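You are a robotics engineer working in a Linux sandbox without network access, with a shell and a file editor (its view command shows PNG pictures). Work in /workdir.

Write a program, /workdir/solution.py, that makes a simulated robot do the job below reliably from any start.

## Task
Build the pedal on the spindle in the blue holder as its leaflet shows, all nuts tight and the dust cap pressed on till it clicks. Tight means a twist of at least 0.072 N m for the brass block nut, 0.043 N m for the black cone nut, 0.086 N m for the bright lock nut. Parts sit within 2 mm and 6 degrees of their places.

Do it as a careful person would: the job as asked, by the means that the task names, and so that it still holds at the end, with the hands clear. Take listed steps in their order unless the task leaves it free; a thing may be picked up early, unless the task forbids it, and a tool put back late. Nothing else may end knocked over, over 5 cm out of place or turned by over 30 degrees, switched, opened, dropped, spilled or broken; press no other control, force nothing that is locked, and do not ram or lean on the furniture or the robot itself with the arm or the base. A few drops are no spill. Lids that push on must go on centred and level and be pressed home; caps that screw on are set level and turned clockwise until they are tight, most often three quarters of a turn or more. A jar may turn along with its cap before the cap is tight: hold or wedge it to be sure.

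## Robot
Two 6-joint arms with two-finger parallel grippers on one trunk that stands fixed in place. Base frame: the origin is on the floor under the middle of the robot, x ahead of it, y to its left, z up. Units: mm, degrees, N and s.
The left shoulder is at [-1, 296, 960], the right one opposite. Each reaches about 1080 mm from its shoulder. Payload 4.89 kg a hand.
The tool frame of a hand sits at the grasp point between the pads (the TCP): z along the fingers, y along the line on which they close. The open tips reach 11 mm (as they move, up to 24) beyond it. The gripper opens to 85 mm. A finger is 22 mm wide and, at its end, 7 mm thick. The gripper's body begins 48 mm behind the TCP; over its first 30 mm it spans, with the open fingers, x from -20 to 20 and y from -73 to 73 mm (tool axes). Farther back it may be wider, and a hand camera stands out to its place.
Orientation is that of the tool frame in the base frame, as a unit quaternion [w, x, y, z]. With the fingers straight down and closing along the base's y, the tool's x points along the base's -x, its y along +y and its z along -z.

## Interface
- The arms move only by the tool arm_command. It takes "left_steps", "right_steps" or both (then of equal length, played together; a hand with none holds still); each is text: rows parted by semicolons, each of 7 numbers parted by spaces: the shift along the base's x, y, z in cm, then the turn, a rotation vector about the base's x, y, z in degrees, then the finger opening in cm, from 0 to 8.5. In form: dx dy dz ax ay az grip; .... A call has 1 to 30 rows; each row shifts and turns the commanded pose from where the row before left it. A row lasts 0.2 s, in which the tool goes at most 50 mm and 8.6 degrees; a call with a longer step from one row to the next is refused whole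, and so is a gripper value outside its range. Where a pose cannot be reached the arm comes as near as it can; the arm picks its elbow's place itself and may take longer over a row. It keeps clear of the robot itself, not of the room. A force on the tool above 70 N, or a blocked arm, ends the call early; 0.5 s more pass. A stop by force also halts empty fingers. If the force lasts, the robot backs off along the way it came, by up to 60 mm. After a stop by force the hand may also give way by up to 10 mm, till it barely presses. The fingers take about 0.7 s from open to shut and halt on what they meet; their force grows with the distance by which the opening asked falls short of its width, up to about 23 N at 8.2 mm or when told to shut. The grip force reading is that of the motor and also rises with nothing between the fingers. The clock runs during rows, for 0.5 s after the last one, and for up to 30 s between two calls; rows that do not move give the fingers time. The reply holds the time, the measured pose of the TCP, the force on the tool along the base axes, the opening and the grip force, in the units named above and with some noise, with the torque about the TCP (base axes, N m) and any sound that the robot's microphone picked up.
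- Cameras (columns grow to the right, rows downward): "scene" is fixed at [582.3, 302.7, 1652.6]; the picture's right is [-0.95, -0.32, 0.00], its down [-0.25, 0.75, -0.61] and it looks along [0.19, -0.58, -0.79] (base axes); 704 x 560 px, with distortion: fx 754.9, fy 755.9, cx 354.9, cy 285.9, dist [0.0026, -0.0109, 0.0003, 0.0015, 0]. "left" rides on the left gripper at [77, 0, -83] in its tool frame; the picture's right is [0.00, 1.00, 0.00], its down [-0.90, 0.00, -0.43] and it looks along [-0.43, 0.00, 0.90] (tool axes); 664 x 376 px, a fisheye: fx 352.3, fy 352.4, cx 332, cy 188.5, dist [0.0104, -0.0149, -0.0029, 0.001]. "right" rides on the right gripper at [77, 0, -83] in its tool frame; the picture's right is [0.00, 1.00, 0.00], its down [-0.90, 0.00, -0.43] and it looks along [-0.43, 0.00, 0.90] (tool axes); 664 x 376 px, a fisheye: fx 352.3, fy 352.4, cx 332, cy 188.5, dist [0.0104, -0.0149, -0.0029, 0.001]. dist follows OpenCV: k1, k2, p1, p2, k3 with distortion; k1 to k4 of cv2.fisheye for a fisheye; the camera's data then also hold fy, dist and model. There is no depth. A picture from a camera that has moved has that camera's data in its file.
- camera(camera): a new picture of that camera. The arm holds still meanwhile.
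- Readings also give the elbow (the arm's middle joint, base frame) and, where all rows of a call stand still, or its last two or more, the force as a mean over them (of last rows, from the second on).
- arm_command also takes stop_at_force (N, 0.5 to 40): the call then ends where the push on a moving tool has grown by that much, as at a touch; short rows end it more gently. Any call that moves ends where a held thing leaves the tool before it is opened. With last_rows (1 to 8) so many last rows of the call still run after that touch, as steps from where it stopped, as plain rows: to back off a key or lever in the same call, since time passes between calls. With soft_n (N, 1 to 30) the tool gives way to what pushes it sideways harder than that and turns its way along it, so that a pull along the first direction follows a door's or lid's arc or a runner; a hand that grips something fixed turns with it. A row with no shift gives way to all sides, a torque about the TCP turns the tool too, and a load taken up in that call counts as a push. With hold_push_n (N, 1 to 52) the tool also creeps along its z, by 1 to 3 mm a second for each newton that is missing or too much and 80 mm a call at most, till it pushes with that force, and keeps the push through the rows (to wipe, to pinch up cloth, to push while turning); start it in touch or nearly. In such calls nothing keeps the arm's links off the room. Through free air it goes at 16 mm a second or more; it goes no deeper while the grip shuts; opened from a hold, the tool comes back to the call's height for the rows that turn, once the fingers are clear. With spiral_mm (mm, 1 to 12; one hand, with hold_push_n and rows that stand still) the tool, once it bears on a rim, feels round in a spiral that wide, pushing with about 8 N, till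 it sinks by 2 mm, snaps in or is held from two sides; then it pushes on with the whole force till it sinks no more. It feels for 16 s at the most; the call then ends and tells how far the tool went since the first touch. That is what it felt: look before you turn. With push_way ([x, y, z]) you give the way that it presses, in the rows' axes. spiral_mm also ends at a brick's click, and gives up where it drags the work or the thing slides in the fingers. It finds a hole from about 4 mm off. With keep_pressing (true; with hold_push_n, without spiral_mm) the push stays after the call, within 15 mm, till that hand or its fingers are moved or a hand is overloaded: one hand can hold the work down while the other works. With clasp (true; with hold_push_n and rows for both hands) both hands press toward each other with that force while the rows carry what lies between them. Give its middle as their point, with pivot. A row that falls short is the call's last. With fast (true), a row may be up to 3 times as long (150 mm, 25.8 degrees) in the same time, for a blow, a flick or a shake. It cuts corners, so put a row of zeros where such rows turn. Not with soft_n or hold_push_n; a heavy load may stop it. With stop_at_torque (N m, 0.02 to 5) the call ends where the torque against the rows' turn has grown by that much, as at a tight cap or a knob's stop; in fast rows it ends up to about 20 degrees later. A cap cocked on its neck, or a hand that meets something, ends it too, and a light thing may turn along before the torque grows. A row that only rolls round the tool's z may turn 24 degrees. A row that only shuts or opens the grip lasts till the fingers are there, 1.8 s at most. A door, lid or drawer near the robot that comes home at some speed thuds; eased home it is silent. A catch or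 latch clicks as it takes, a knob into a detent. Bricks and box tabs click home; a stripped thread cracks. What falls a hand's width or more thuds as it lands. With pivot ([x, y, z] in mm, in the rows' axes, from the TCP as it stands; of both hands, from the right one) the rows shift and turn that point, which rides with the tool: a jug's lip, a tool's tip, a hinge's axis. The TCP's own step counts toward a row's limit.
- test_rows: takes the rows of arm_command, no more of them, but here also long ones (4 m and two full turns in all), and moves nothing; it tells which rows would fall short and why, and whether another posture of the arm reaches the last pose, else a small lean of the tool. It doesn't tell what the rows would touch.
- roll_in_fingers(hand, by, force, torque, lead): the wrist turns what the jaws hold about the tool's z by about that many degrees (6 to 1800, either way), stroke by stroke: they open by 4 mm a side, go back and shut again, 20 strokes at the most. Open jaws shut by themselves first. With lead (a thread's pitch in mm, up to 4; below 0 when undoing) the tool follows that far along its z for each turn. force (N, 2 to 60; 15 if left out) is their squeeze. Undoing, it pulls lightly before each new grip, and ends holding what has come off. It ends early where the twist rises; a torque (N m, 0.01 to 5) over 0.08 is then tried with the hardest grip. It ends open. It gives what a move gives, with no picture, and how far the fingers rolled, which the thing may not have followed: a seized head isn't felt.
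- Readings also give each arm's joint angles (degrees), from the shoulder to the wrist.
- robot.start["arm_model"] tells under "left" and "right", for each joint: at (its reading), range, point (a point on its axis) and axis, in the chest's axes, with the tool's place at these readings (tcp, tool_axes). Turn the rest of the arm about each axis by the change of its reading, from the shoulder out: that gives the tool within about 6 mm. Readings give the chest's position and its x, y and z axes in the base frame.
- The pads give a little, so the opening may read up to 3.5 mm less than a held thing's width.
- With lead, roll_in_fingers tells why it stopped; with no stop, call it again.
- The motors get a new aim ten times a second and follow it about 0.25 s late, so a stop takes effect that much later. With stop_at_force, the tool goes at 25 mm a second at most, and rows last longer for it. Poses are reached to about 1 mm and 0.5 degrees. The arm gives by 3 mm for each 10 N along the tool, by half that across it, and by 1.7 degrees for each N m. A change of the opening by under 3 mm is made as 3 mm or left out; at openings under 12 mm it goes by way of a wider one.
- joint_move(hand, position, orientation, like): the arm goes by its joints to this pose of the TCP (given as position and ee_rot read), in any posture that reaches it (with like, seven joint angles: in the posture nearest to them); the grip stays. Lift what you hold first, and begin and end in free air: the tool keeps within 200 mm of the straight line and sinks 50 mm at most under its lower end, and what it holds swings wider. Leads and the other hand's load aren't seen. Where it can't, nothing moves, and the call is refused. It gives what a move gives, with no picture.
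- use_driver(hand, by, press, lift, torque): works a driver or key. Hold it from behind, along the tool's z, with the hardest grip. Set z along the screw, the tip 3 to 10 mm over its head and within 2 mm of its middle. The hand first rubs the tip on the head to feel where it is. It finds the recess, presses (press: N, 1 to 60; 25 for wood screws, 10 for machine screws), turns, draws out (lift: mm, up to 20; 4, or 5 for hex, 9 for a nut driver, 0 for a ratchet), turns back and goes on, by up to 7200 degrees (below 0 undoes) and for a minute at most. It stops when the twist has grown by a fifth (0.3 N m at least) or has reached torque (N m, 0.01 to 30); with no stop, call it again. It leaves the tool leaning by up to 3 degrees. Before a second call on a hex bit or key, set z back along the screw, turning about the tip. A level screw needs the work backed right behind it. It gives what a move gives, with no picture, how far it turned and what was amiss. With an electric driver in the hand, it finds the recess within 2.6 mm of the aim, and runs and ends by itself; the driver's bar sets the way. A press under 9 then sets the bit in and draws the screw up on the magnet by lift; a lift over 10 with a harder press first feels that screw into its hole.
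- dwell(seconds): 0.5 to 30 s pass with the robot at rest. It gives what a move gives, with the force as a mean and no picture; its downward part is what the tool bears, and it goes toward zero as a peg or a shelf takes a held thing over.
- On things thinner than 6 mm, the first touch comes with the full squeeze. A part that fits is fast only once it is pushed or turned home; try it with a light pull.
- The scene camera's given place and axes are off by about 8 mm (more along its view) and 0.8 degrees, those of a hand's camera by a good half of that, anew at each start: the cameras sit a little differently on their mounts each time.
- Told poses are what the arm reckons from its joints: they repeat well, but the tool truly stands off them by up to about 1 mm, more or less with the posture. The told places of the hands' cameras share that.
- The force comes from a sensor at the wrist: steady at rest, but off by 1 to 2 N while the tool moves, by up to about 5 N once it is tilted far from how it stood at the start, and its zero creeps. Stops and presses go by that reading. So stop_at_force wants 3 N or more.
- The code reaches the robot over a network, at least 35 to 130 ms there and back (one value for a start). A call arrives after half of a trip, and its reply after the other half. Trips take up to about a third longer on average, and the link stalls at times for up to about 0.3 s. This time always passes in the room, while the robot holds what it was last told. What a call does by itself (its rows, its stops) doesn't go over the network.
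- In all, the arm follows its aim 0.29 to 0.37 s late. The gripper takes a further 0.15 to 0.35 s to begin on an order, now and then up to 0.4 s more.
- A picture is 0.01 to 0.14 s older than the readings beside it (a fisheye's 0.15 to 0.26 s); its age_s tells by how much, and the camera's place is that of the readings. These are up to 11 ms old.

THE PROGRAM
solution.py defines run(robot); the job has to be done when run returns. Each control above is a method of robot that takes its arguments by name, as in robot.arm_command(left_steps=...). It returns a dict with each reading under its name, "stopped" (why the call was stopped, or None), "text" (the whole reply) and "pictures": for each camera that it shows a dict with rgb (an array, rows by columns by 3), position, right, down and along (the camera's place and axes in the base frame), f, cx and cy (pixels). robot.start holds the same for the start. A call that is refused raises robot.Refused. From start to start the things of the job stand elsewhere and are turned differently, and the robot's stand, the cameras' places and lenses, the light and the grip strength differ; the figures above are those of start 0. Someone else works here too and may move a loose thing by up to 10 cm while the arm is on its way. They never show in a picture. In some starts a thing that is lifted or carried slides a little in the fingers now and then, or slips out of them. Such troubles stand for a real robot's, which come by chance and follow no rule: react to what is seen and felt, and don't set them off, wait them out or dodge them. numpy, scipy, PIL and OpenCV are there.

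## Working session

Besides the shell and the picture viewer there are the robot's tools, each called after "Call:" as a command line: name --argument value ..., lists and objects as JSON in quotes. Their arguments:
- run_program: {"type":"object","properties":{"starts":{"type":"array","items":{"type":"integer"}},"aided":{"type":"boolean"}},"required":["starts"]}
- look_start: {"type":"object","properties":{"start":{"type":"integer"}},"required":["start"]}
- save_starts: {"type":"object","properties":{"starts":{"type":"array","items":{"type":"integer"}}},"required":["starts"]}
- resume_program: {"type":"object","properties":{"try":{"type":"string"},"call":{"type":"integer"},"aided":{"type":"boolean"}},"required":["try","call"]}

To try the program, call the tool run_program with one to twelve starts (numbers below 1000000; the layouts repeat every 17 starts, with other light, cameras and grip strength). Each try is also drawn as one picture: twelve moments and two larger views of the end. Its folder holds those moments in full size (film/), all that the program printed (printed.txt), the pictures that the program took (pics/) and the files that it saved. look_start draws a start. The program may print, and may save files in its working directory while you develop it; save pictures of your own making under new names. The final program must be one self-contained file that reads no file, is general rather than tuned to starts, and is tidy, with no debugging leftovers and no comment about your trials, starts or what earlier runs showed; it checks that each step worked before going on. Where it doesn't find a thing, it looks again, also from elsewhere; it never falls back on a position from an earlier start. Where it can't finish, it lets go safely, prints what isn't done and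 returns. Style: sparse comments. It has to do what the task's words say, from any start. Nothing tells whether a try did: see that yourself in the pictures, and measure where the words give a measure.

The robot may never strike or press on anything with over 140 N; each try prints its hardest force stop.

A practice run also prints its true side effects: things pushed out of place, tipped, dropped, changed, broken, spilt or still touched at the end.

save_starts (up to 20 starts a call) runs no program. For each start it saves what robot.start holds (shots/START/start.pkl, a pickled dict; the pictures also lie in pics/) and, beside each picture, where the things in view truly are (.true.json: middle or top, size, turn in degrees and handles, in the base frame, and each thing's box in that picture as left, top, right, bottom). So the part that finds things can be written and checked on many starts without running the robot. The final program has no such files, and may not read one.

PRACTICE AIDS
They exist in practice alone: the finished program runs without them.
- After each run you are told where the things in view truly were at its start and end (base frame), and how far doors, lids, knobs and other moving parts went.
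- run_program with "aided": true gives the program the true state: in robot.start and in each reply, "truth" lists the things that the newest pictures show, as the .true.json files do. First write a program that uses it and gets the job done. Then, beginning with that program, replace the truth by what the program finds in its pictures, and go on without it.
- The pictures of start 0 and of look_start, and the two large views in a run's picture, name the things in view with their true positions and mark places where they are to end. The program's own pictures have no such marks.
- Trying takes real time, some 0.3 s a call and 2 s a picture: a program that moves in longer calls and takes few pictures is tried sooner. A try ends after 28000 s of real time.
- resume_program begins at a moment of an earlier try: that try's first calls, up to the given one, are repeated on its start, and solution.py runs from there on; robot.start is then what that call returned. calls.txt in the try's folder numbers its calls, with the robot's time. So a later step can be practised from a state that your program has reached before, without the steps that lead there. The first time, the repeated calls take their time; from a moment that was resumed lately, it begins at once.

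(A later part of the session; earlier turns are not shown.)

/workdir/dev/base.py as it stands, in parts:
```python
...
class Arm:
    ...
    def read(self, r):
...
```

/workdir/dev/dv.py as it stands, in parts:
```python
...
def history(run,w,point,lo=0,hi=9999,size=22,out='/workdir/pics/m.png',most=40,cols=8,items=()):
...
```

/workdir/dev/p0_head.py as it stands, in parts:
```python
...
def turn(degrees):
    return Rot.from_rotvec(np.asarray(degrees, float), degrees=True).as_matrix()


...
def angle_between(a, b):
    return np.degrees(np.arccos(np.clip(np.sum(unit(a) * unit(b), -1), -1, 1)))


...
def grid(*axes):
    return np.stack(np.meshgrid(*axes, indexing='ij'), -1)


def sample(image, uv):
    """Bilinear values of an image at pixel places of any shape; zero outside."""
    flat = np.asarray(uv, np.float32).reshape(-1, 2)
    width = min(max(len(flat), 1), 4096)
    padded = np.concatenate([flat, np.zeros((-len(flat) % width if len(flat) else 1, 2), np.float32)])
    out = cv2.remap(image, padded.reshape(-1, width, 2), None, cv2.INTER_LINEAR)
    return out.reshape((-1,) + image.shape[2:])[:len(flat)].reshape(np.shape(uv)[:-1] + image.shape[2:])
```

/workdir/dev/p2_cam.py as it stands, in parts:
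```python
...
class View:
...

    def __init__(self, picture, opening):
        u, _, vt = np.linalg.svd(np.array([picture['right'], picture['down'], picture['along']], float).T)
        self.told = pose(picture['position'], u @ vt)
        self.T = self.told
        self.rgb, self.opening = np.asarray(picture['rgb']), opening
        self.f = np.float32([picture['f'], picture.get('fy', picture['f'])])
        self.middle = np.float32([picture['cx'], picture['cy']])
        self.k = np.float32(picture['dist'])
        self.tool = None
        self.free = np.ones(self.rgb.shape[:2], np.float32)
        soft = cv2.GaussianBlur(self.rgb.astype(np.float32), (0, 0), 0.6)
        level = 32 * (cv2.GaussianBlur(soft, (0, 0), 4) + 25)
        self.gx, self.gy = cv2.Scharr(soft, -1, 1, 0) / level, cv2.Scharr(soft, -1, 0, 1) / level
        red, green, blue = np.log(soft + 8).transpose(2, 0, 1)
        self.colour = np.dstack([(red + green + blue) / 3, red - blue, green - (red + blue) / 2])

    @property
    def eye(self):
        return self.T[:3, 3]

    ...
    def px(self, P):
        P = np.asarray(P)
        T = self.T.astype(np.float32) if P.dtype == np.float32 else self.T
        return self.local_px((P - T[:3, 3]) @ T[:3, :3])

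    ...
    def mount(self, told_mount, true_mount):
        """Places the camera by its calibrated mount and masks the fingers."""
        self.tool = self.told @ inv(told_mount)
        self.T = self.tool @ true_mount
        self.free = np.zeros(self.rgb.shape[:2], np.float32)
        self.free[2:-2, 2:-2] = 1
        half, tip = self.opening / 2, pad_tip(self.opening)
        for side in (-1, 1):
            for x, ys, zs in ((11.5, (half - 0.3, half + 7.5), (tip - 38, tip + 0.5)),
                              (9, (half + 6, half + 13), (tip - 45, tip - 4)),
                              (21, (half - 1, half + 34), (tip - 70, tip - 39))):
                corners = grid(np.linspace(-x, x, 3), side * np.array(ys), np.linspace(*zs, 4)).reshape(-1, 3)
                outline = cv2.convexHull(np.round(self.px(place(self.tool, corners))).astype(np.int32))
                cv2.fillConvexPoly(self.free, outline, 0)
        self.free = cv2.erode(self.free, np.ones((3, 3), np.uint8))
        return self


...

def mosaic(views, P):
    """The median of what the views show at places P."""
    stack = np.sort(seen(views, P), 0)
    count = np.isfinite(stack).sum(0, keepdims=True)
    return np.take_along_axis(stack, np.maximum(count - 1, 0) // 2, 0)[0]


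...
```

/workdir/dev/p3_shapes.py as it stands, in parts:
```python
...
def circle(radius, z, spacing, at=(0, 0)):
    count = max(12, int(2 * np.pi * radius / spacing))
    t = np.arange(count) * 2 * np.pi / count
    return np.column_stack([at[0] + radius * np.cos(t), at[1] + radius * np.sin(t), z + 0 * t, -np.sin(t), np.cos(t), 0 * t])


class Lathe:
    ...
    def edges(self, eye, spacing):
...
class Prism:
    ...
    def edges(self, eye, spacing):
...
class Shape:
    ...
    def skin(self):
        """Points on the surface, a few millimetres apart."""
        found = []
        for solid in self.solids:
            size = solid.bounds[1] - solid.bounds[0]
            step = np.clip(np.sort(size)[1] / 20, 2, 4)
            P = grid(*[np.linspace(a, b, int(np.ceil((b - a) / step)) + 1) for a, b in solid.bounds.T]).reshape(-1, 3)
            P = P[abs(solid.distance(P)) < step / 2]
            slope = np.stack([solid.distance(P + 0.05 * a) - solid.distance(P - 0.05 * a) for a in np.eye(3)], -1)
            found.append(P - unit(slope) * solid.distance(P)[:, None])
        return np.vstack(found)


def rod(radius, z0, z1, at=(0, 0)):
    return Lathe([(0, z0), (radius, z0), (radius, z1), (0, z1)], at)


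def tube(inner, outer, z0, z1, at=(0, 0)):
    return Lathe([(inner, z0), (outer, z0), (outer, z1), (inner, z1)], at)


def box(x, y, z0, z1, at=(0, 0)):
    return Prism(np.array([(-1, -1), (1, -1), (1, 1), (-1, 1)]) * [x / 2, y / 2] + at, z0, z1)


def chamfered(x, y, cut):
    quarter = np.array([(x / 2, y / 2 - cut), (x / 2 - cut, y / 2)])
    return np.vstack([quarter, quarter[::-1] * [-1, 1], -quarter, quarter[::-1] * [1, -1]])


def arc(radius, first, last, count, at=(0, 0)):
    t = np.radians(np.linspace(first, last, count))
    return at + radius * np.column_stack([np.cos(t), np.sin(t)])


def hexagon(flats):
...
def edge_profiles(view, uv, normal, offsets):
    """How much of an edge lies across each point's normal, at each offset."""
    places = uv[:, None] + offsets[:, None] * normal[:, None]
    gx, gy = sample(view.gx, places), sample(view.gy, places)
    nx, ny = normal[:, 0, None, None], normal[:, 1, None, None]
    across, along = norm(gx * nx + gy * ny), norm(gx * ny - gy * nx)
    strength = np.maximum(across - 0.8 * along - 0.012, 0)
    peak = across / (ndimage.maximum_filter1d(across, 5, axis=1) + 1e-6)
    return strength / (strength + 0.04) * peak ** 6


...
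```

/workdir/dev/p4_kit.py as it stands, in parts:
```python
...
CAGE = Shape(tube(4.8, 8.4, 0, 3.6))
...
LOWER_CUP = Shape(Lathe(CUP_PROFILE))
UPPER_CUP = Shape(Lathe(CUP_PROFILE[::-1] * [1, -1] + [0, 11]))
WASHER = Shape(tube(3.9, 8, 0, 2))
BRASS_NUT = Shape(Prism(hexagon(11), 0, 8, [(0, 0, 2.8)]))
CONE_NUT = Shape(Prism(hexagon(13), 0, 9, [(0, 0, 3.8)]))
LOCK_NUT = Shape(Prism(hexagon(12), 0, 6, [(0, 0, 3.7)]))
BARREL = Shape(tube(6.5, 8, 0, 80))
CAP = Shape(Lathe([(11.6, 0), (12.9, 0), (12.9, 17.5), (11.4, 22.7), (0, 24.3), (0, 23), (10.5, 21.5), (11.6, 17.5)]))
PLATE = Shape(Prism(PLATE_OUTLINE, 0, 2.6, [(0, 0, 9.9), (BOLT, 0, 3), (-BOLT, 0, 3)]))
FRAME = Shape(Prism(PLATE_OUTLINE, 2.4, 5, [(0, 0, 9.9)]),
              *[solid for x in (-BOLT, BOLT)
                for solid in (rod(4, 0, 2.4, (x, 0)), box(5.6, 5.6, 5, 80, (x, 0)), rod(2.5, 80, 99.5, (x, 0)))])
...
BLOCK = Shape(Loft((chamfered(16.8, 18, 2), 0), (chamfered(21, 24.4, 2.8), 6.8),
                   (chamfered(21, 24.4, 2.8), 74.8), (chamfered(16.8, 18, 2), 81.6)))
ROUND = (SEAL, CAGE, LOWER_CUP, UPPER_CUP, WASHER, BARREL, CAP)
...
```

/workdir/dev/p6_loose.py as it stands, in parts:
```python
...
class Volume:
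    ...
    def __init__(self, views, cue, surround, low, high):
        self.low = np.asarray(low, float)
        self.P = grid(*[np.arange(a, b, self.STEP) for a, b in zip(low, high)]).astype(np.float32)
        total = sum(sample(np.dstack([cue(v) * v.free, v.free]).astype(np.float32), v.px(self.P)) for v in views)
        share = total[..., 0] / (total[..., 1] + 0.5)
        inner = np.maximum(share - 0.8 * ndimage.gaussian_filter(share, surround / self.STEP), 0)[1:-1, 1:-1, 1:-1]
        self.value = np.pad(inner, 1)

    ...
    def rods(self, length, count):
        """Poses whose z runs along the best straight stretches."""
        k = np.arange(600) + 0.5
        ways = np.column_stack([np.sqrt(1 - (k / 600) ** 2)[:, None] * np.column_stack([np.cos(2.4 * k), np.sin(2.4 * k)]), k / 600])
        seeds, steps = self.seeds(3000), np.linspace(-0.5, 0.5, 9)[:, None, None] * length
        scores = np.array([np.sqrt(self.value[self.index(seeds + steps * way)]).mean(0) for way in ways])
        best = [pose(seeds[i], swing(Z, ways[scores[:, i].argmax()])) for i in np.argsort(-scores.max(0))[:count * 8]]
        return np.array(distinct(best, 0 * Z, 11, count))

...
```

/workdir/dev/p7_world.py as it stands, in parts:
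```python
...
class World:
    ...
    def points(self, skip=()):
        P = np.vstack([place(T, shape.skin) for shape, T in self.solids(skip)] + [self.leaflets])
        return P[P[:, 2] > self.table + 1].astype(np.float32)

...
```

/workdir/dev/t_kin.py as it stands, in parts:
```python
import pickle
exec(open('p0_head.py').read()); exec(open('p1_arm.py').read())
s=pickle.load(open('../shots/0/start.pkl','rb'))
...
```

View /workdir/pics/m.png

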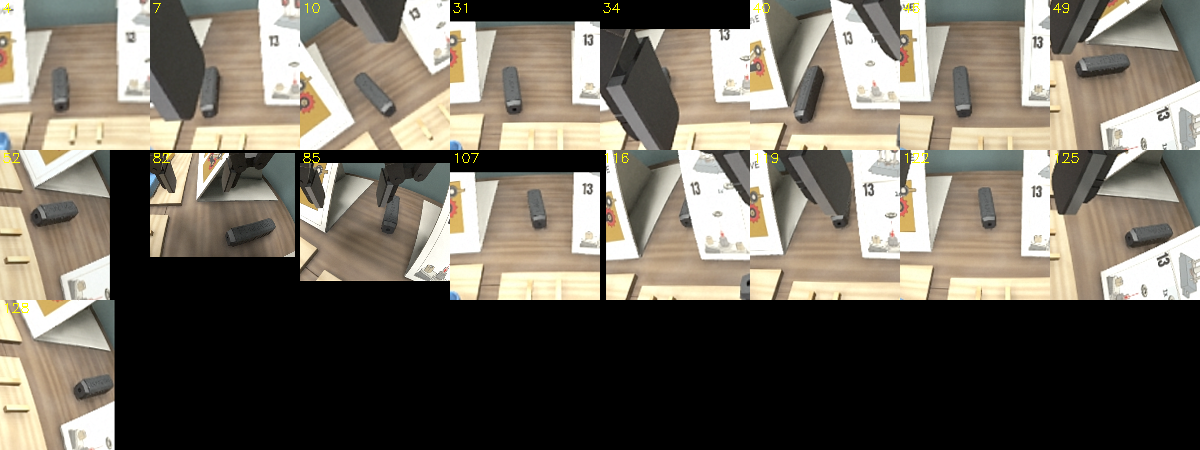

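```bash
cd /workdir/runs; cat > ../dev/lg.sh <<'E'
#!/bin/bash
awk -v a=$2 -v b=$3 '$1>=a && $1<=b' /workdir/runs/$1*/log.txt | sed -E "s/arm_command \{'right_steps': '([0-9]+) rows [^']*'/\1r/; s/stopped in row ([0-9]+) \(right hand\)/ST\1/; s/\| \{\}//; s/\| None//; s/'//g" | cut -c1-${4:-170}
E
chmod +x ../dev/lg.sh; n=$(grep "CK cone" 028_start30/printed.txt | awk '{print $4}'); ../dev/lg.sh 028_start30 $((n+17)) $((n+31)); grep -A3 "stroke" 028_start30/printed.txt | tail -14 | cut -c1-200; grep -h "probe washer" */printed.txt; grep -h square 028*/printed.txt; ../dev/lg.sh 028_start22 400 414
```

```text
957 1625.7 2r, stop_at_force: 3.5} -> p [625.3, -258.9, 911.6] w 15.4 F [1.2, -0.4, -1.3] M [-0.01, 0.15, -0.13]  
958 1628.9 13r, stop_at_force: 3.5} -> p [625.4, -258.5, 898.1] w 15.4 F [1.5, 0.2, -1.2] M [-0.09, 0.21, -0.16] | ST13: the force on the tool changed by as much as was a
959 1629.8 1r} -> p [625.4, -258.6, 898.1] w 15.4 F [1.75, 0.02, -1.6] M [-0.09, 0.22, -0.17]  
961 1631.2 1r} -> p [625.4, -258.6, 898.1] w 22.4 F [1.71, 0.07, -1.73] M [-0.1, 0.23, -0.19]  
962 1632.3 2r} -> p [625.3, -258.6, 906.9] w 22.4 F [1.6, -0.3, -2.3] M [-0.13, 0.18, -0.19]  
963 1633.2 1r} -> p [624.8, -260.1, 910.8] w 22.4 F [1.6, 0.0, -2.6] M [-0.16, 0.2, -0.18]  
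964 1634.6 1r} -> p [624.9, -260.2, 910.9] w 12.5 F [1.63, 0.2, -2.42] M [-0.14, 0.19, -0.17]  
965 1635.5 1r, stop_at_force: 3} -> p [624.8, -260.0, 910.8] w 12.5 F [1.5, 0.4, -2.4] M [-0.19, 0.18, -0.17]  
966 1638.2 10r, stop_at_force: 3} -> p [624.6, -259.9, 901.7] w 15.4 F [1.8, 0.2, -1.0] M [-0.08, 0.21, -0.19] | ST10: the force on the tool changed by as much as was ask
967 1639.1 1r} -> p [624.5, -260.0, 907.4] w 15.4 F [1.8, 0.2, -2.3] M [-0.18, 0.21, -0.21]  
968 1640.9 1r} -> p [624.5, -260.0, 907.4] w 22.7 F [1.44, 0.0, -2.65] M [-0.17, 0.17, -0.15]  
969 1642.4 4r} -> p [624.3, -236.3, 940.6] w 22.7 F [1.4, -0.1, -2.2] M [-0.15, 0.16, -0.17]  
970 1643.5 2r} -> p [624.3, -236.4, 940.5] w 22.7 F [1.42, -0.09, -2.24] M [-0.16, 0.15, -0.17]  
971 1645.2 1r} -> p [624.3, -236.4, 940.5] w 85.1 F [1.39, -0.07, -2.22] M [-0.19, 0.14, -0.15]  
  stroke 3 z 127.5 dz -0.8 300 False 12.8 [ 0.6 -0.2  2. ] 0.01
  stroke 4 z 126.7 dz -1.0 300 False 12.8 [ 0.  -2.4  1.6] -0.01
  stroke 5 z 126.2 dz -0.9 300 False 12.8 [ 0.3 -0.4  4.1] 0.0
   nut [-0.02 -0.02  0.07] -0.5 0.48
  stroke 6 z 126.2 dz -0.9 300 False 12.8 [0.6 0.2 2.1] 0.02
   nut [ 0.13  0.13 -0.87] -1.7 0.57
  twist [-0.02 -0.01  0.01 -0.02] 0.007 12.8 12.8
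  stroke 7 z 125.3 dz -0.1 37 True 12.8 [ 0.8 -0.1  0. ] -0.08
   nut [0.28 0.03 0.97] -2.9 0.49
  twist [0.09 0.14] 0.017 13.1 13.1
  stroke 8 z 126.3 dz 0.0 7 True 13.1 [ 1.2 -0.6 -0.4] 0.16
CK cone call 940 1599.2
== washer
  choose washer (0.0, (15.8, 1, 4, 0, -35), 88, 25.8, array([0., 0., 1.]))
  probe washer 1.8 [-0.8 -0.4  0. ]
  probe washer 1.7 [-0.7  0.1  0.2]
  probe washer -0.1 [ 0.6 -0.9  2.4]
  probe washer 0.2 [-0.6 -2.7  0.6]
  probe washer 0.1 [ 0.6 -0.2  1.5]
  probe washer -1.8 [ 1.8  0.2 -1. ]
  probe washer -0.9 [-1.   0.2  2.3]
  square 73.3 [ 0.06 -0.92  2.16] [0.   0.05 0.  ]
  square 74.9 [ 0.32 -0.12  0.61] [0.03 0.05 0.02]
  square 73.6 [ 0.53 -0.46  0.37] [0.09 0.1  0.  ]
  square 74.4 [-0.7   0.51  0.65] [-0.07 -0.15 -0.02]
400 712.4 1r} -> p [688.8, -327.1, 924.3] w 20.7 F [-0.8, 0.36, 0.12] M [-0.06, -0.13, -0.01]  
401 717.9 23r} -> p [572.7, -58.8, 825.0] w 20.7 F [-0.6, -0.5, 0.4] M [0.12, -0.07, 0.03]  
402 718.9 1r} -> p [572.5, -59.0, 825.1] w 20.7 F [-0.77, -0.37, 0.44] M [0.12, -0.1, 0.06]  
404 721.5 8r, stop_at_force: 6} -> p [571.0, -59.5, 788.7] w 20.7 F [-0.3, -0.3, 0.6] M [0.12, -0.02, 0.01]  
405 723.3 5r, stop_at_force: 6} -> p [571.4, -60.3, 782.9] w 20.7 F [-1.0, 0.0, 0.6] M [0.09, -0.11, 0.07]  
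406 724.5 2r, stop_at_force: 6} -> p [571.0, -60.7, 780.7] w 20.7 F [-0.7, -0.3, 0.5] M [0.09, -0.07, 0.03]  
407 726.0 1r} -> p [571.1, -60.7, 780.9] w 10.8 F [-0.59, -0.31, 0.95] M [0.14, -0.06, 0.03]  
408 727.2 2r} -> p [571.0, -60.7, 780.9] w 10.8 F [-0.59, -0.29, 1.1] M [0.1, -0.09, 0.06]  
409 728.8 4r, stop_at_force: 20} -> p [571.4, -60.3, 790.6] w 10.8 F [-1.1, -0.1, 0.1] M [0.04, -0.12, 0.06]  
410 730.6 5r} -> p [571.3, -60.4, 840.4] w 10.8 F [-1.0, -0.3, 0.1] M [0.08, -0.11, 0.04]  
411 734.2 12r} -> p [673.2, -255.2, 920.3] w 1.6 F [-0.9, -0.4, 0.3] M [0.06, -0.09, 0.06] | ST12: the held thing left the tool; the commanded pose is now the measured on
412 735.4 2r} -> p [673.1, -255.2, 920.1] w 1.6 F [-0.95, -0.15, 0.27] M [0.04, -0.11, 0.05]  
413 736.5 1r, stop_at_force: 15} -> p [673.5, -254.9, 922.8] w 1.6 F [-1.1, 0.0, 0.0] M [0.03, -0.13, 0.06]  
414 738.3 1r} -> p [673.5, -254.9, 922.7] w 85.1 F [-0.97, 0.07, 0.1] M [0.04, -0.11, 0.04]  
```

```bash
cd /workdir/dev; cat t_mc.py; cat t_why.py | head -50; wc -l /tmp/mc.txt; grep -c NONE /tmp/mc.txt; grep NONE /tmp/mc.txt | cut -c1-110; nproc; ps aux | grep python | head
```

```text
from t_plan import *
from t_why import plot
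builtins.print=lambda *a,**k: None
t_end=time.time()+float(sys.argv[3])
for seed in range(int(sys.argv[1]),int(sys.argv[2])):
    if time.time()>t_end: break
    rng=np.random.default_rng(seed); s=GOOD[rng.integers(len(GOOD))]; k=rng.integers(16)
    w=scene(s); w.__class__=Dry; world=w.world; t0=time.time()
    for step in STEPS[:k]:
        part=w.part(step.name); part.T=shifted(w.target(step)[0],-THREAD*Z*bool(step.twist)); part.fitted=True
    step=STEPS[k]; part=w.part(step.name); sh=part.shape; home=part.middle; others=world.points([part])
    for _ in range(200):
        t=np.clip(rng.uniform(-.3,1.3),0,1); at=home*(1-t)+world.site[:3,3]*t+rng.normal(size=3)*(40 if sh in TALL else 25)
        if sh in (FRAME,BLOCK,BARREL): R=settled(sh,[Y,-Y,X,-X][rng.integers(2 if sh is FRAME else 4)])
        elif sh in (CAP,LOWER_CUP,UPPER_CUP): R=[np.eye(3),turn(180*X),settled(sh,X)][rng.integers(3)]
        elif sh in NUTS and rng.random()<.35: R=settled(sh,Y)
        else: R=np.eye(3)
        T=shifted(resting(sh,rz(rng.uniform(0,360))@R),[*at[:2],world.support(at)])
        sk=place(T,sh.skin); sup=world.support(sk)
        if np.ptp(sup)==0 and sh.distance(place(inv(T),others[others[:,2]>sup[0]+1]),3).min()>1 and all(i@at-o>30 for i,o in world.walls) and place(inv(world.site),at)[0]<place(inv(world.site),world.leaflets)[:,0].min(): break
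    part.T=T; part.doubtful=True; im=plot(w,part,1.5); loc=place(inv(world.site),part.middle).round()
    txt=w.dry(step,part)
    if '!' in txt: cv2.putText(im,'%d %s'%(seed,txt[:30]),(3,14),0,.45,(0,0,0)); cv2.imwrite('/workdir/pics/mc_%03d.png'%seed,im)
    P(seed,'L',s,'step',k,loc,'%.0fs'%(time.time()-t0),txt,flush=True)
from t_plan import *
import collections
def plot(w,part,S=2.2,half=100):
    world=w.world; c=part.middle; im=np.full((int(2*half*S),)*2+(3,),255,np.uint8)
    for Pn,red in ((world.points([part]),0),(place(part.T,part.shape.skin),1)):
        Pn=Pn[(Pn[:,2]<world.table+150)]; Pn=Pn[np.argsort(Pn[:,2])]
        for p in Pn[norm((Pn-c)[:,:2])<half*1.5]:
            h=np.clip((p[2]-world.table)/100,0,1)**.5
            col=(0,0,255) if red else tuple(int(x) for x in cv2.applyColorMap(np.uint8([[255*(1-h)]]),cv2.COLORMAP_VIRIDIS)[0,0])
            cv2.circle(im,(int((half-(p[1]-c[1]))*S),int((half-(p[0]-c[0]))*S)),1,col,-1)
    return im
if __name__=='__main__':
  ims=[]
  for s,name,k in ((1,'tread block',1),(4,'frame',0),(14,'frame',0),(15,'dust cap',0),(8,'frame',0),(5,'frame',0)):
    builtins.print=lambda *a,**k: None
    w=scene(s); world=w.world; builtins.print=P
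    part=[p for p in world.parts if p.name==name][k]; ims.append(plot(w,part))
    loc=place(inv(world.site),part.middle); sk=place(part.T,part.shape.skin)
    print(s,name,'site xyz',loc.round(),'axis',(world.site[:3,:3].T@part.T[:3,2]).round(2),'x',(world.site[:3,:3].T@part.T[:3,0]).round(2),'lowest',(sk[:,2]-world.support(sk)).min().round(1))
    why=collections.Counter(); start=part.T; others=world.points([part]); others=others[norm(others-part.middle)<330]
    for part.T in [start]+[start@end_for_end(part.shape)]*(part.shape in REVERSIBLE):
      for g in grasps(part.shape):
        T=part.T@g.G; k='P' if g.width<3 else ''
        if T[2,2]>-.45 or abs(T[2,1])>.5: continue
        if world.room(T)<0: why[k+'room']+=1
        elif world.clearance(T,g.width,others[:0])<.3: why[k+'table/wall']+=1
        elif world.clearance(T,g.width,others)<.3: why[k+'things']+=1
        elif not w.way_in(part,g,others): why[k+'way']+=1
        elif not w.way_to_rest(part,inv(g.G),g.width): why[k+'stand']+=1
        else: why[k+'ok']+=1
    print('   ',dict(why))
  mont(ims,3,'/workdir/pics/m.png')
89 /tmp/mc.txt
24
0 L 15 step 10 [ -53. -166.   14.] 17s cup@179 !NONE
5 L 10 step 12 [ -37. -157.   16.] 17s nut@89 !NONE
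6 L 7 step 8 [-111.  175.    6.] 12s nut@89 -90/12.65/4/4 lay -90/12.65/4/4 lay -90/12.65/4/4 lay -90/12.65/4/
7 L 16 step 10 [-119. -141.   14.] 23s cup@179 !NONE
11 L 1 step 2 [ -45. -137.   14.] 24s cup@179 -180/22/0.9/4 lay 135/22/0.9/4 lay 135/22/0.9/4 lay 135/22/0.9/4
15 L 16 step 11 [ 18. -13.  27.] 51s cage@0 !NONE
31 L 9 step 14 [  27. -283.   15.] 7s nut@89 -62/13.8/3/4 lay -90/13.8/3/4 lay -90/13.8/3/4 lay -90/13.8/3/4 l
32 L 15 step 2 [-34. -83.   6.] 22s cup@179 -180/22/0.9/4 lay -135/22/0.9/4 lay 135/22/0.9/4 lay 135/22/0.9/4 
36 L 5 step 2 [ -21. -152.   16.] 17s cup@128 120/22/0.9/4 lay 135/22/0.9/4 lay 135/22/0.9/4 lay 135/22/0.9/4 
37 L 2 step 11 [-49. -11.   2.] 48s cage@0 !NONE
41 L 10 step 15 [ 99. -23.  11.] 38s cap@179 !NONE
45 L 16 step 9 [-52.  75.   4.] 39s nut@0 !NONE
46 L 8 step 14 [  84. -192.   15.] 12s nut@89 -43/13.8/3/4 lay -90/13.8/3/4 lay -90/13.8/3/4 lay -90/13.8/3/4 
52 L 16 step 9 [-34.  67.   4.] 42s nut@0 !NONE
55 L 16 step 13 [-42. -21.   1.] 47s washer@0 !NONE
59 L 14 step 9 [48. -0.  6.] 36s nut@89 !NONE
62 L 7 step 9 [-18.   8.  29.] 37s nut@0 !NONE
63 L 7 step 8 [-41.  -2.   6.] 34s nut@89 !NONE
64 L 8 step 15 [-37.  67.  13.] 64s cap@90 !NONE
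66 L 16 step 14 [-14. -75.   6.] 39s nut@89 -70/13.8/3/4 lay -90/13.8/3/4 lay -90/13.8/3/4 lay -90/13.8/3/4 la
69 L 0 step 9 [-19.  17.  29.] 40s nut@0 !NONE
76 L 9 step 12 [  -9. -170.   16.] 17s nut@89 -90/14.95/4.5/4 lay -90/14.95/4.5/4 lay -90/14.95/4.5/4 lay -90/
79 L 1 step 14 [ -14. -263.   15.] 5s nut@89 !NONE
87 L 10 step 9 [-82. 153.  15.] 14s nut@89 -90/12.65/4/4 lay -90/12.65/4/4 lay -90/12.65/4/4 lay -90/12.65/4/4
2
agent     8969  0.0  0.0   4320  2664 ?        S    03:08   0:00 grep python
```

```bash
cd /workdir; df -h /workdir | tail -1; du -sh runs; mkdir -p dev/old/v4; cp dev/p*_*.py dev/old/v4/; grep -h "choose \(frame\|tread\|dust cap\)" runs/028*/printed.txt | cut -c1-120 | sort | uniq -c | sort -rn | head -40; cat dev/t_plan.py
```

```text
/dev/vda        252G  3.0G   79G   4% /
1.5G	runs
      8   choose tread block None
      3   choose frame None
      1   choose tread block (9.6, (24.6, 41, 6, 90, -30), 5, 34.6, array([0., 0., 1.]))
      1   choose tread block (7.7, (24.6, 68, 6, 90, -60), 133, 34.6, array([0., 0., 1.]))
      1   choose tread block (7.1, (24.6, 68, 6, -90, 45), 69, 34.6, array([0., 0., 1.]))
      1   choose tread block (6.9, (24.6, 68, 6, 90, -60), 88, 34.6, array([0., 0., 1.]))
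      1   choose tread block (5.8, (21.6, 58, 6, 90, -60), 164, 31.6, array([0., 0., 1.]))
      1   choose tread block (5.5, (21.6, 58, 10, 90, -60), -16, 31.6, array([0., 0., 1.]))
      1   choose tread block (5.1, (21.6, 58, 10, 90, -60), 165, 31.6, array([0., 0., 1.]))
      1   choose tread block (5.0, (21.6, 58, 10, 90, -60), 165, 31.6, array([0., 0., 1.]))
      1   choose tread block (4.5, (21.6, 58, 10, 90, -60), 101, 31.6, array([0., 0., 1.]))
      1   choose tread block (10.7, (24.6, 25, 6, 90, -45), 171, 30.6, array([0., 0., 1.]))
      1   choose tread block (0.8, (24.6, 58, 12, 0, 0), -1, 34.6, array([0., 0., 1.]))
      1   choose tread block (0.7, (24.6, 58, 12, 0, 0), 177, 34.6, array([0., 0., 1.]))
      1   choose tread block (0.5, (24.6, 58, 12, 0, 0), 36, 34.6, array([0., 0., 1.]))
      1   choose tread block (0.5, (24.6, 58, 12, 0, 0), 152, 34.6, array([0., 0., 1.]))
      1   choose tread block (0.1, (24.6, 58, 12, 0, 0), 103, 34.6, array([0., 0., 1.]))
      1   choose tread block (0.1, (24.6, 58, 12, 0, 0), 100, 34.6, array([0., 0., 1.]))
      1   choose tread block (0.0, (24.6, 58, 12, 0, 0), 90, 34.6, array([0., 0., 1.]))
      1   choose tread block (0.0, (24.6, 58, 12, 0, 0), 89, 34.6, array([0., 0., 1.]))
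      1   choose tread block (0.0, (24.6, 58, 12, 0, 0), 87, 34.6, array([0., 0., 1.]))
      1   choose frame (8.7, (57.6, 45, 4, 90, -60), 87, 67.6, array([0., 0., 1.]))
      1   choose frame (8.1, (57.6, 60, 9, 0, 60), 5, 67.6, array([0., 0., 1.]))
      1   choose frame (4.0, (57.6, 45, 9, -90, -15), 167, 67.6, array([0., 0., 1.]))
      1   choose frame (11.7, (57.6, 60, 5.5, -90, 30), -90, 67.6, array([0., 0., 1.]))
      1   choose frame (1.6, (57.6, 70, 9, 0, 0), 21, 67.6, array([0., 0., 1.]))
      1   choose frame (1.5, (57.6, 70, 9, 0, 0), 143, 67.6, array([0., 0., 1.]))
      1   choose frame (1.0, (57.6, 70, 9, 0, 0), 90, 67.6, array([0., 0., 1.]))
      1   choose dust cap None
      1   choose dust cap (8.2, (23, 11.5, 4, 105, 180), -4, 33, array([0., 0., 1.]))
      1   choose dust cap (4.4, (25.8, 15, 9, 90, -60), 89, 35.8, array([0., 0., 1.]))
      1   choose dust cap (0.6, (25.8, 14, 9, 0, 0), 135, 35.8, array([0., 0., 1.]))
      1   choose dust cap (0.0, (25.8, 14, 9, 0, 0), 90, 35.8, array([0., 0., 1.]))
from dv import *
import builtins
show=lambda *a,**k: None
def scene(s):
    fn=f'/workdir/dev/cache/scene{s}.pkl'
    class R: start=pickle.load(open(f'/workdir/shots/{s}/start.pkl','rb'))
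    w=Builder(R()); world=w.world
    site,B=pickle.load(open(f'/workdir/dev/cache/site{s}.pkl','rb'))
    if not os.path.exists(fn):
        V,told,M=mv_mount(s)
        pickle.dump((M,[find_wall(V,site,side) for side in (-1,1)],find_leaflets(V,site)),open(fn,'wb'))
    w.mount,edges,world.leaflets=pickle.load(open(fn,'rb'))
    holder=site@pose(R=rz(90)); world.holder,world.site,world.table=holder,site,site[2,3]; world.fixed.append((HOLDER,holder))
    for side,edge in zip((-1,1),edges):
        if edge is not None:
            inward=-side*site[:3,1]; world.walls.append((inward,inward@site[:3,3]-edge))
    world.leaflet_tree=cKDTree(world.leaflets)
    for (stands,parts),T in zip(BOARDS,B):
        world.boards.append(T); world.fixed+=[(BOARD,T),(stands,T)]; world.parts+=[Part(n,sh,T@at) for n,sh,at in parts]
    loose=[Part('frame',FRAME,None),Part('tread block',BLOCK,None),Part('tread block',BLOCK,None),Part('dust cap',CAP,None)]
    world.parts+=loose
    for p,T in zip(loose,pickle.load(open(f'/workdir/dev/cache/world{s}.pkl','rb'))): p.T=T
    for p in loose:
        tidy_pose(p)
        if p.T[2,2]>.99: p.T=pose([*p.middle[:2],world.support(p.T[:3,3])],swing(p.T[:3,2],Z)@p.T[:3,:3])
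    w.arm.T=world.site@pose([0,0,185],hand_rot(0))
    return w
def tidy_pose(p):
    if p.shape in REVERSIBLE and p.T[2,2]<0: p.T=p.T@end_for_end(p.shape)
    if p.shape in ROUND and abs(p.T[2,2])<.9: p.T=p.T@pose(R=rz(bearing(p.T[2,:2])))
class Dry(Builder):
    txt=''
    def go(w,T,opening):
        w.arm.grip=w.arm.width=opening; ok=w.route(T) is not None; w.arm.T=T
        w.txt+='' if ok else '!ROUTE'
    def locate(w,part): tidy_pose(part); part.doubtful=False
    def pick(w,part,g,opening,way):
        w.txt+=' '+'%g/%g/%g/%g'%(g.pitch,g.width,*g.kind[1:3]); w.go(shifted(part.T@g.G,45*way),opening)
        w.arm.T=shifted(part.T@g.G,60*Z); w.held,w.hold,w.grasp=part,inv(g.G),g
    def set_down(w):
        part,g=w.held,w.grasp
        rest=(w.way_to_rest(part,w.hold,g.width) or w.way_to_rest(part,w.hold,g.width,False))[1]
        w.txt+=' stand' if rest[2,2]>.99 else ' lay'; w.go(shifted(rest,28*Z)@g.G,g.width); part.T=rest; w.held=None; part.doubtful=True
        w.arm.T=shifted(rest@g.G,-40*(rest@g.G)[:3,2])
    def dry(w,step,part=None):
        part=part or w.part(step.name); seat,tip,base,top=w.target(step); w.txt=step.name.split()[-1]+'@%d'%angle_between(part.T[:3,2],Z)
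        onward=lambda hold,width: w.way_down(part,hold,width,seat,top)
        try:
            w.fetch(part,onward); g=w.grasp
            _,spin,drop=onward(w.hold,g.width); seat=seat@spin; w.txt+=(' d%d'%drop if drop else ''); w.go(w.sighting(seat@g.G,w.world.table+SPINDLE_TOP+10-seat[2,3]),g.width)
            w.arm.T=shifted(seat@g.G,drop*Z-40*(seat@g.G)[:3,2])
        except Failed: w.txt+=' !NONE'
        w.held=None; part.T=shifted(seat,-THREAD*Z*bool(step.twist)); part.fitted=True
        return w.txt
P=builtins.print
if __name__=='__main__':
  for s in map(int,sys.argv[1:] or GOOD):
    builtins.print=lambda *a,**k: None
    w=scene(s); w.__class__=Dry; out=[]; t0=time.time()
    for part in w.world.parts:
        if part.shape in (BLOCK,CAP) and part.T[2,2]<.97:
            w.txt='pre '+part.name
            try: w.fetch(part)
            except Failed: w.txt+=' !NONE'
            out.append(w.txt)
    for step in STEPS:
        txt=w.dry(step)
        if '!' in txt or '@0' not in txt or 'stand' in txt: out.append(txt)
    P(s,'%.0fs'%(time.time()-t0),' | '.join(out),flush=True)
```

```bash
cd /workdir/dev; python - <<'E'
import re
def sub(fn,a,b,count=1):
    s=open(fn).read(); assert a in s,(fn,a); open(fn,'w').write(s.replace(a,b,count))
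# ---- camera: lazy slopes, compare
sub('p2_cam.py','''    def __init__(self, picture, opening):
''','''    def __init__(self, picture, opening, cast=0):
''')
sub('p2_cam.py','''        self.rgb, self.opening = np.asarray(picture['rgb']), opening
''','''        self.picture, self.rgb, self.opening = picture, np.asarray(picture['rgb']), opening
''')
sub('p2_cam.py','''        self.tool = None
        self.free = np.ones(self.rgb.shape[:2], np.float32)
        soft = cv2.GaussianBlur(self.rgb.astype(np.float32), (0, 0), 0.6)
        level = 32 * (cv2.GaussianBlur(soft, (0, 0), 4) + 25)
        self.gx, self.gy = cv2.Scharr(soft, -1, 1, 0) / level, cv2.Scharr(soft, -1, 0, 1) / level
        red, green, blue = np.log(soft + 8).transpose(2, 0, 1)
        self.colour = np.dstack([(red + green + blue) / 3, red - blue, green - (red + blue) / 2])

''','''        self.tool, self.changed = None, 1.0
        self.free = self.open = np.ones(self.rgb.shape[:2], np.float32)
        red, green, blue = np.log(self.soft() + 8).transpose(2, 0, 1)
        self.colour = np.dstack([(red + green + blue) / 3, red - blue, green - (red + blue) / 2]) - cast

    def soft(self):
        return cv2.GaussianBlur(self.rgb.astype(np.float32), (0, 0), 0.6)

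    @functools.cached_property
    def slopes(self):
        soft = self.soft()
        level = 32 * (cv2.GaussianBlur(soft, (0, 0), 4) + 25)
        return cv2.Scharr(soft, -1, 1, 0) / level, cv2.Scharr(soft, -1, 0, 1) / level

''')
sub('p2_cam.py','''        self.free = cv2.erode(self.free, np.ones((3, 3), np.uint8))
        return self
''','''        self.free = self.open = cv2.erode(self.free, np.ones((3, 3), np.uint8))
        return self

    def compare(self, old, height, known):
        """Marks what has changed since an older picture from the same place, leaving out the known points."""
        ray = self.ray(grid(*map(np.arange, self.free.shape))[..., ::-1])
        uv = old.px(self.eye + ray * (self.eye[2] - height) / np.maximum(-ray[..., 2:], 0.1))
        before, kernel = sample(old.colour, uv), np.ones((3, 3), np.uint8)
        now = self.colour - np.median((self.colour - before)[::4, ::4], (0, 1))
        excess = np.maximum(np.maximum(now - cv2.dilate(before, kernel), cv2.erode(before, kernel) - now), 0)
        self.changed = np.clip((excess @ np.float32([1, 2, 2]) - 0.04) / 0.1, 0, 1)
        self.open = self.free * cv2.erode(sample(old.free, uv), kernel)
        for u, v in np.unique(np.round(self.px(known) / 2).astype(int), axis=0) * 2:
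            cv2.circle(self.open, (int(u), int(v)), 4, 0, -1)
        return self
''')
sub('p2_cam.py','''def mosaic(views, P):''','''def share(views, cue, P):
    """The share of the views that show a cue, which was not there before, at places P."""
    total = sum(sample(np.dstack([cue(v) * v.changed * v.open, v.open]).astype(np.float32), v.px(P.astype(np.float32))) for v in views)
    return total[..., 0] / (total[..., 1] + 0.5)


def mosaic(views, P):''')
sub('p3_shapes.py','gx, gy = sample(view.gx, places), sample(view.gy, places)','gx, gy = (sample(slope, places) for slope in view.slopes)')
sub('p3_shapes.py','''        return np.vstack(found)


def rod(''','''        return np.vstack(found)

    @functools.cached_property
    def rim(self):
        """The points that can touch level ground."""
        P = np.vstack([solid.edges(1000 * Z, 1.5)[:, :3] for solid in self.solids])
        return P[ConvexHull(P).vertices]

    @functools.cached_property
    def tumbles(self):
        ways = np.vstack([np.eye(3), -np.eye(3), sphere(4000)])
        tree, height = cKDTree(ways), ((self.rim - self.skin.mean(0)) @ ways.T).max(0)
        near = tree.query(ways, 12)[1]
        end = near[np.arange(len(ways)), height[near].argmin(1)]
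        for _ in range(7):
            end = end[end]
        return tree, ways[end]

    def settled(self, down):
        """Which of its own directions ends up downward when the shape is let go on the ground with down so."""
        tree, ends = self.tumbles
        return ends[tree.query(down)[1]]


def rod(''')
sub('p0_head.py','''def sample(image, uv):''','''def sphere(count):
    """Evenly spread directions, from up to down."""
    k = np.arange(count) + 0.5
    z = 1 - 2 * k / count
    return np.column_stack([np.sqrt(1 - z * z) * np.cos(2.4 * k), np.sqrt(1 - z * z) * np.sin(2.4 * k), z])


def sample(image, uv):''')
sub('p6_loose.py','''        total = sum(sample(np.dstack([cue(v) * v.free, v.free]).astype(np.float32), v.px(self.P)) for v in views)
        share = total[..., 0] / (total[..., 1] + 0.5)
        inner = np.maximum(share - 0.8 * ndimage.gaussian_filter(share, surround / self.STEP), 0)[1:-1, 1:-1, 1:-1]
''','''        shown = np.concatenate([share(views, cue, slab) for slab in np.array_split(self.P, 3)])
        inner = np.maximum(shown - 0.8 * ndimage.gaussian_filter(shown, surround / self.STEP), 0)[1:-1, 1:-1, 1:-1]
''')
sub('p6_loose.py','''        k = np.arange(600) + 0.5
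        ways = np.column_stack([np.sqrt(1 - (k / 600) ** 2)[:, None] * np.column_stack([np.cos(2.4 * k), np.sin(2.4 * k)]), k / 600])
''','''        ways = sphere(1200)[:600]
''')
E
cat > t_a.py <<'E'
from dv import *
for n in 'SEAL CAGE WASHER LOWER_CUP UPPER_CUP BRASS_NUT CONE_NUT LOCK_NUT CAP BARREL BLOCK FRAME PLATE'.split():
    sh=globals()[n]; t=np.arange(0,181,1.); 
    for ax in (X,Y):
        d=turn(t[:,None]*ax)@-Z; e=angle_between(sh.settled(d),-Z); 
        out=[(int(t[i]),int(round(e[i]))) for i in range(len(t)) if i==0 or abs(e[i]-e[i-1])>6]
        print(n,sh.skin.mean(0).round(1),out)
        if sh in ROUND: break
E
python t_a.py
```

```text
SEAL [-0.  0.  2.] [(0, 0), (77, 90), (101, 180)]
CAGE [-0.  -0.   1.8] [(0, 0), (77, 90), (102, 180)]
WASHER [-0.  0.  1.] [(0, 0), (83, 91), (98, 180)]
LOWER_CUP [ 0.  -0.   4.1] [(0, 0), (70, 126), (139, 180)]
UPPER_CUP [ 0.  -0.   6.9] [(0, 0), (41, 55), (112, 180)]
BRASS_NUT [0. 0. 4.] [(0, 0), (55, 90), (127, 180)]
BRASS_NUT [0. 0. 4.] [(0, 0), (56, 91), (124, 180)]
CONE_NUT [-0.  -0.   4.5] [(0, 0), (59, 90), (124, 125), (127, 180)]
CONE_NUT [-0.  -0.   4.5] [(0, 0), (57, 91), (124, 180)]
LOCK_NUT [ 0.2 -0.   3. ] [(0, 0), (63, 65), (67, 90), (116, 117), (119, 180)]
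LOCK_NUT [ 0.2 -0.   3. ] [(0, 0), (71, 91), (110, 180)]
CAP [ 0.   0.  11.8] [(0, 0), (47, 90), (132, 180)]
BARREL [ 0. -0. 40.] [(0, 0), (12, 90), (170, 180)]
BLOCK [-0.   0.  40.8] [(0, 0), (13, 90), (170, 180)]
BLOCK [-0.   0.  40.8] [(0, 0), (11, 90), (169, 180)]
FRAME [-0.   0.  29.3] [(0, 0), (8, 15), (28, 96)]
FRAME [-0.   0.  29.3] [(0, 0), (36, 15), (37, 0), (52, 97)]
PLATE [0.  0.  1.3] [(0, 0), (84, 90), (98, 180)]
PLATE [0.  0.  1.3] [(0, 0), (92, 180)]
```

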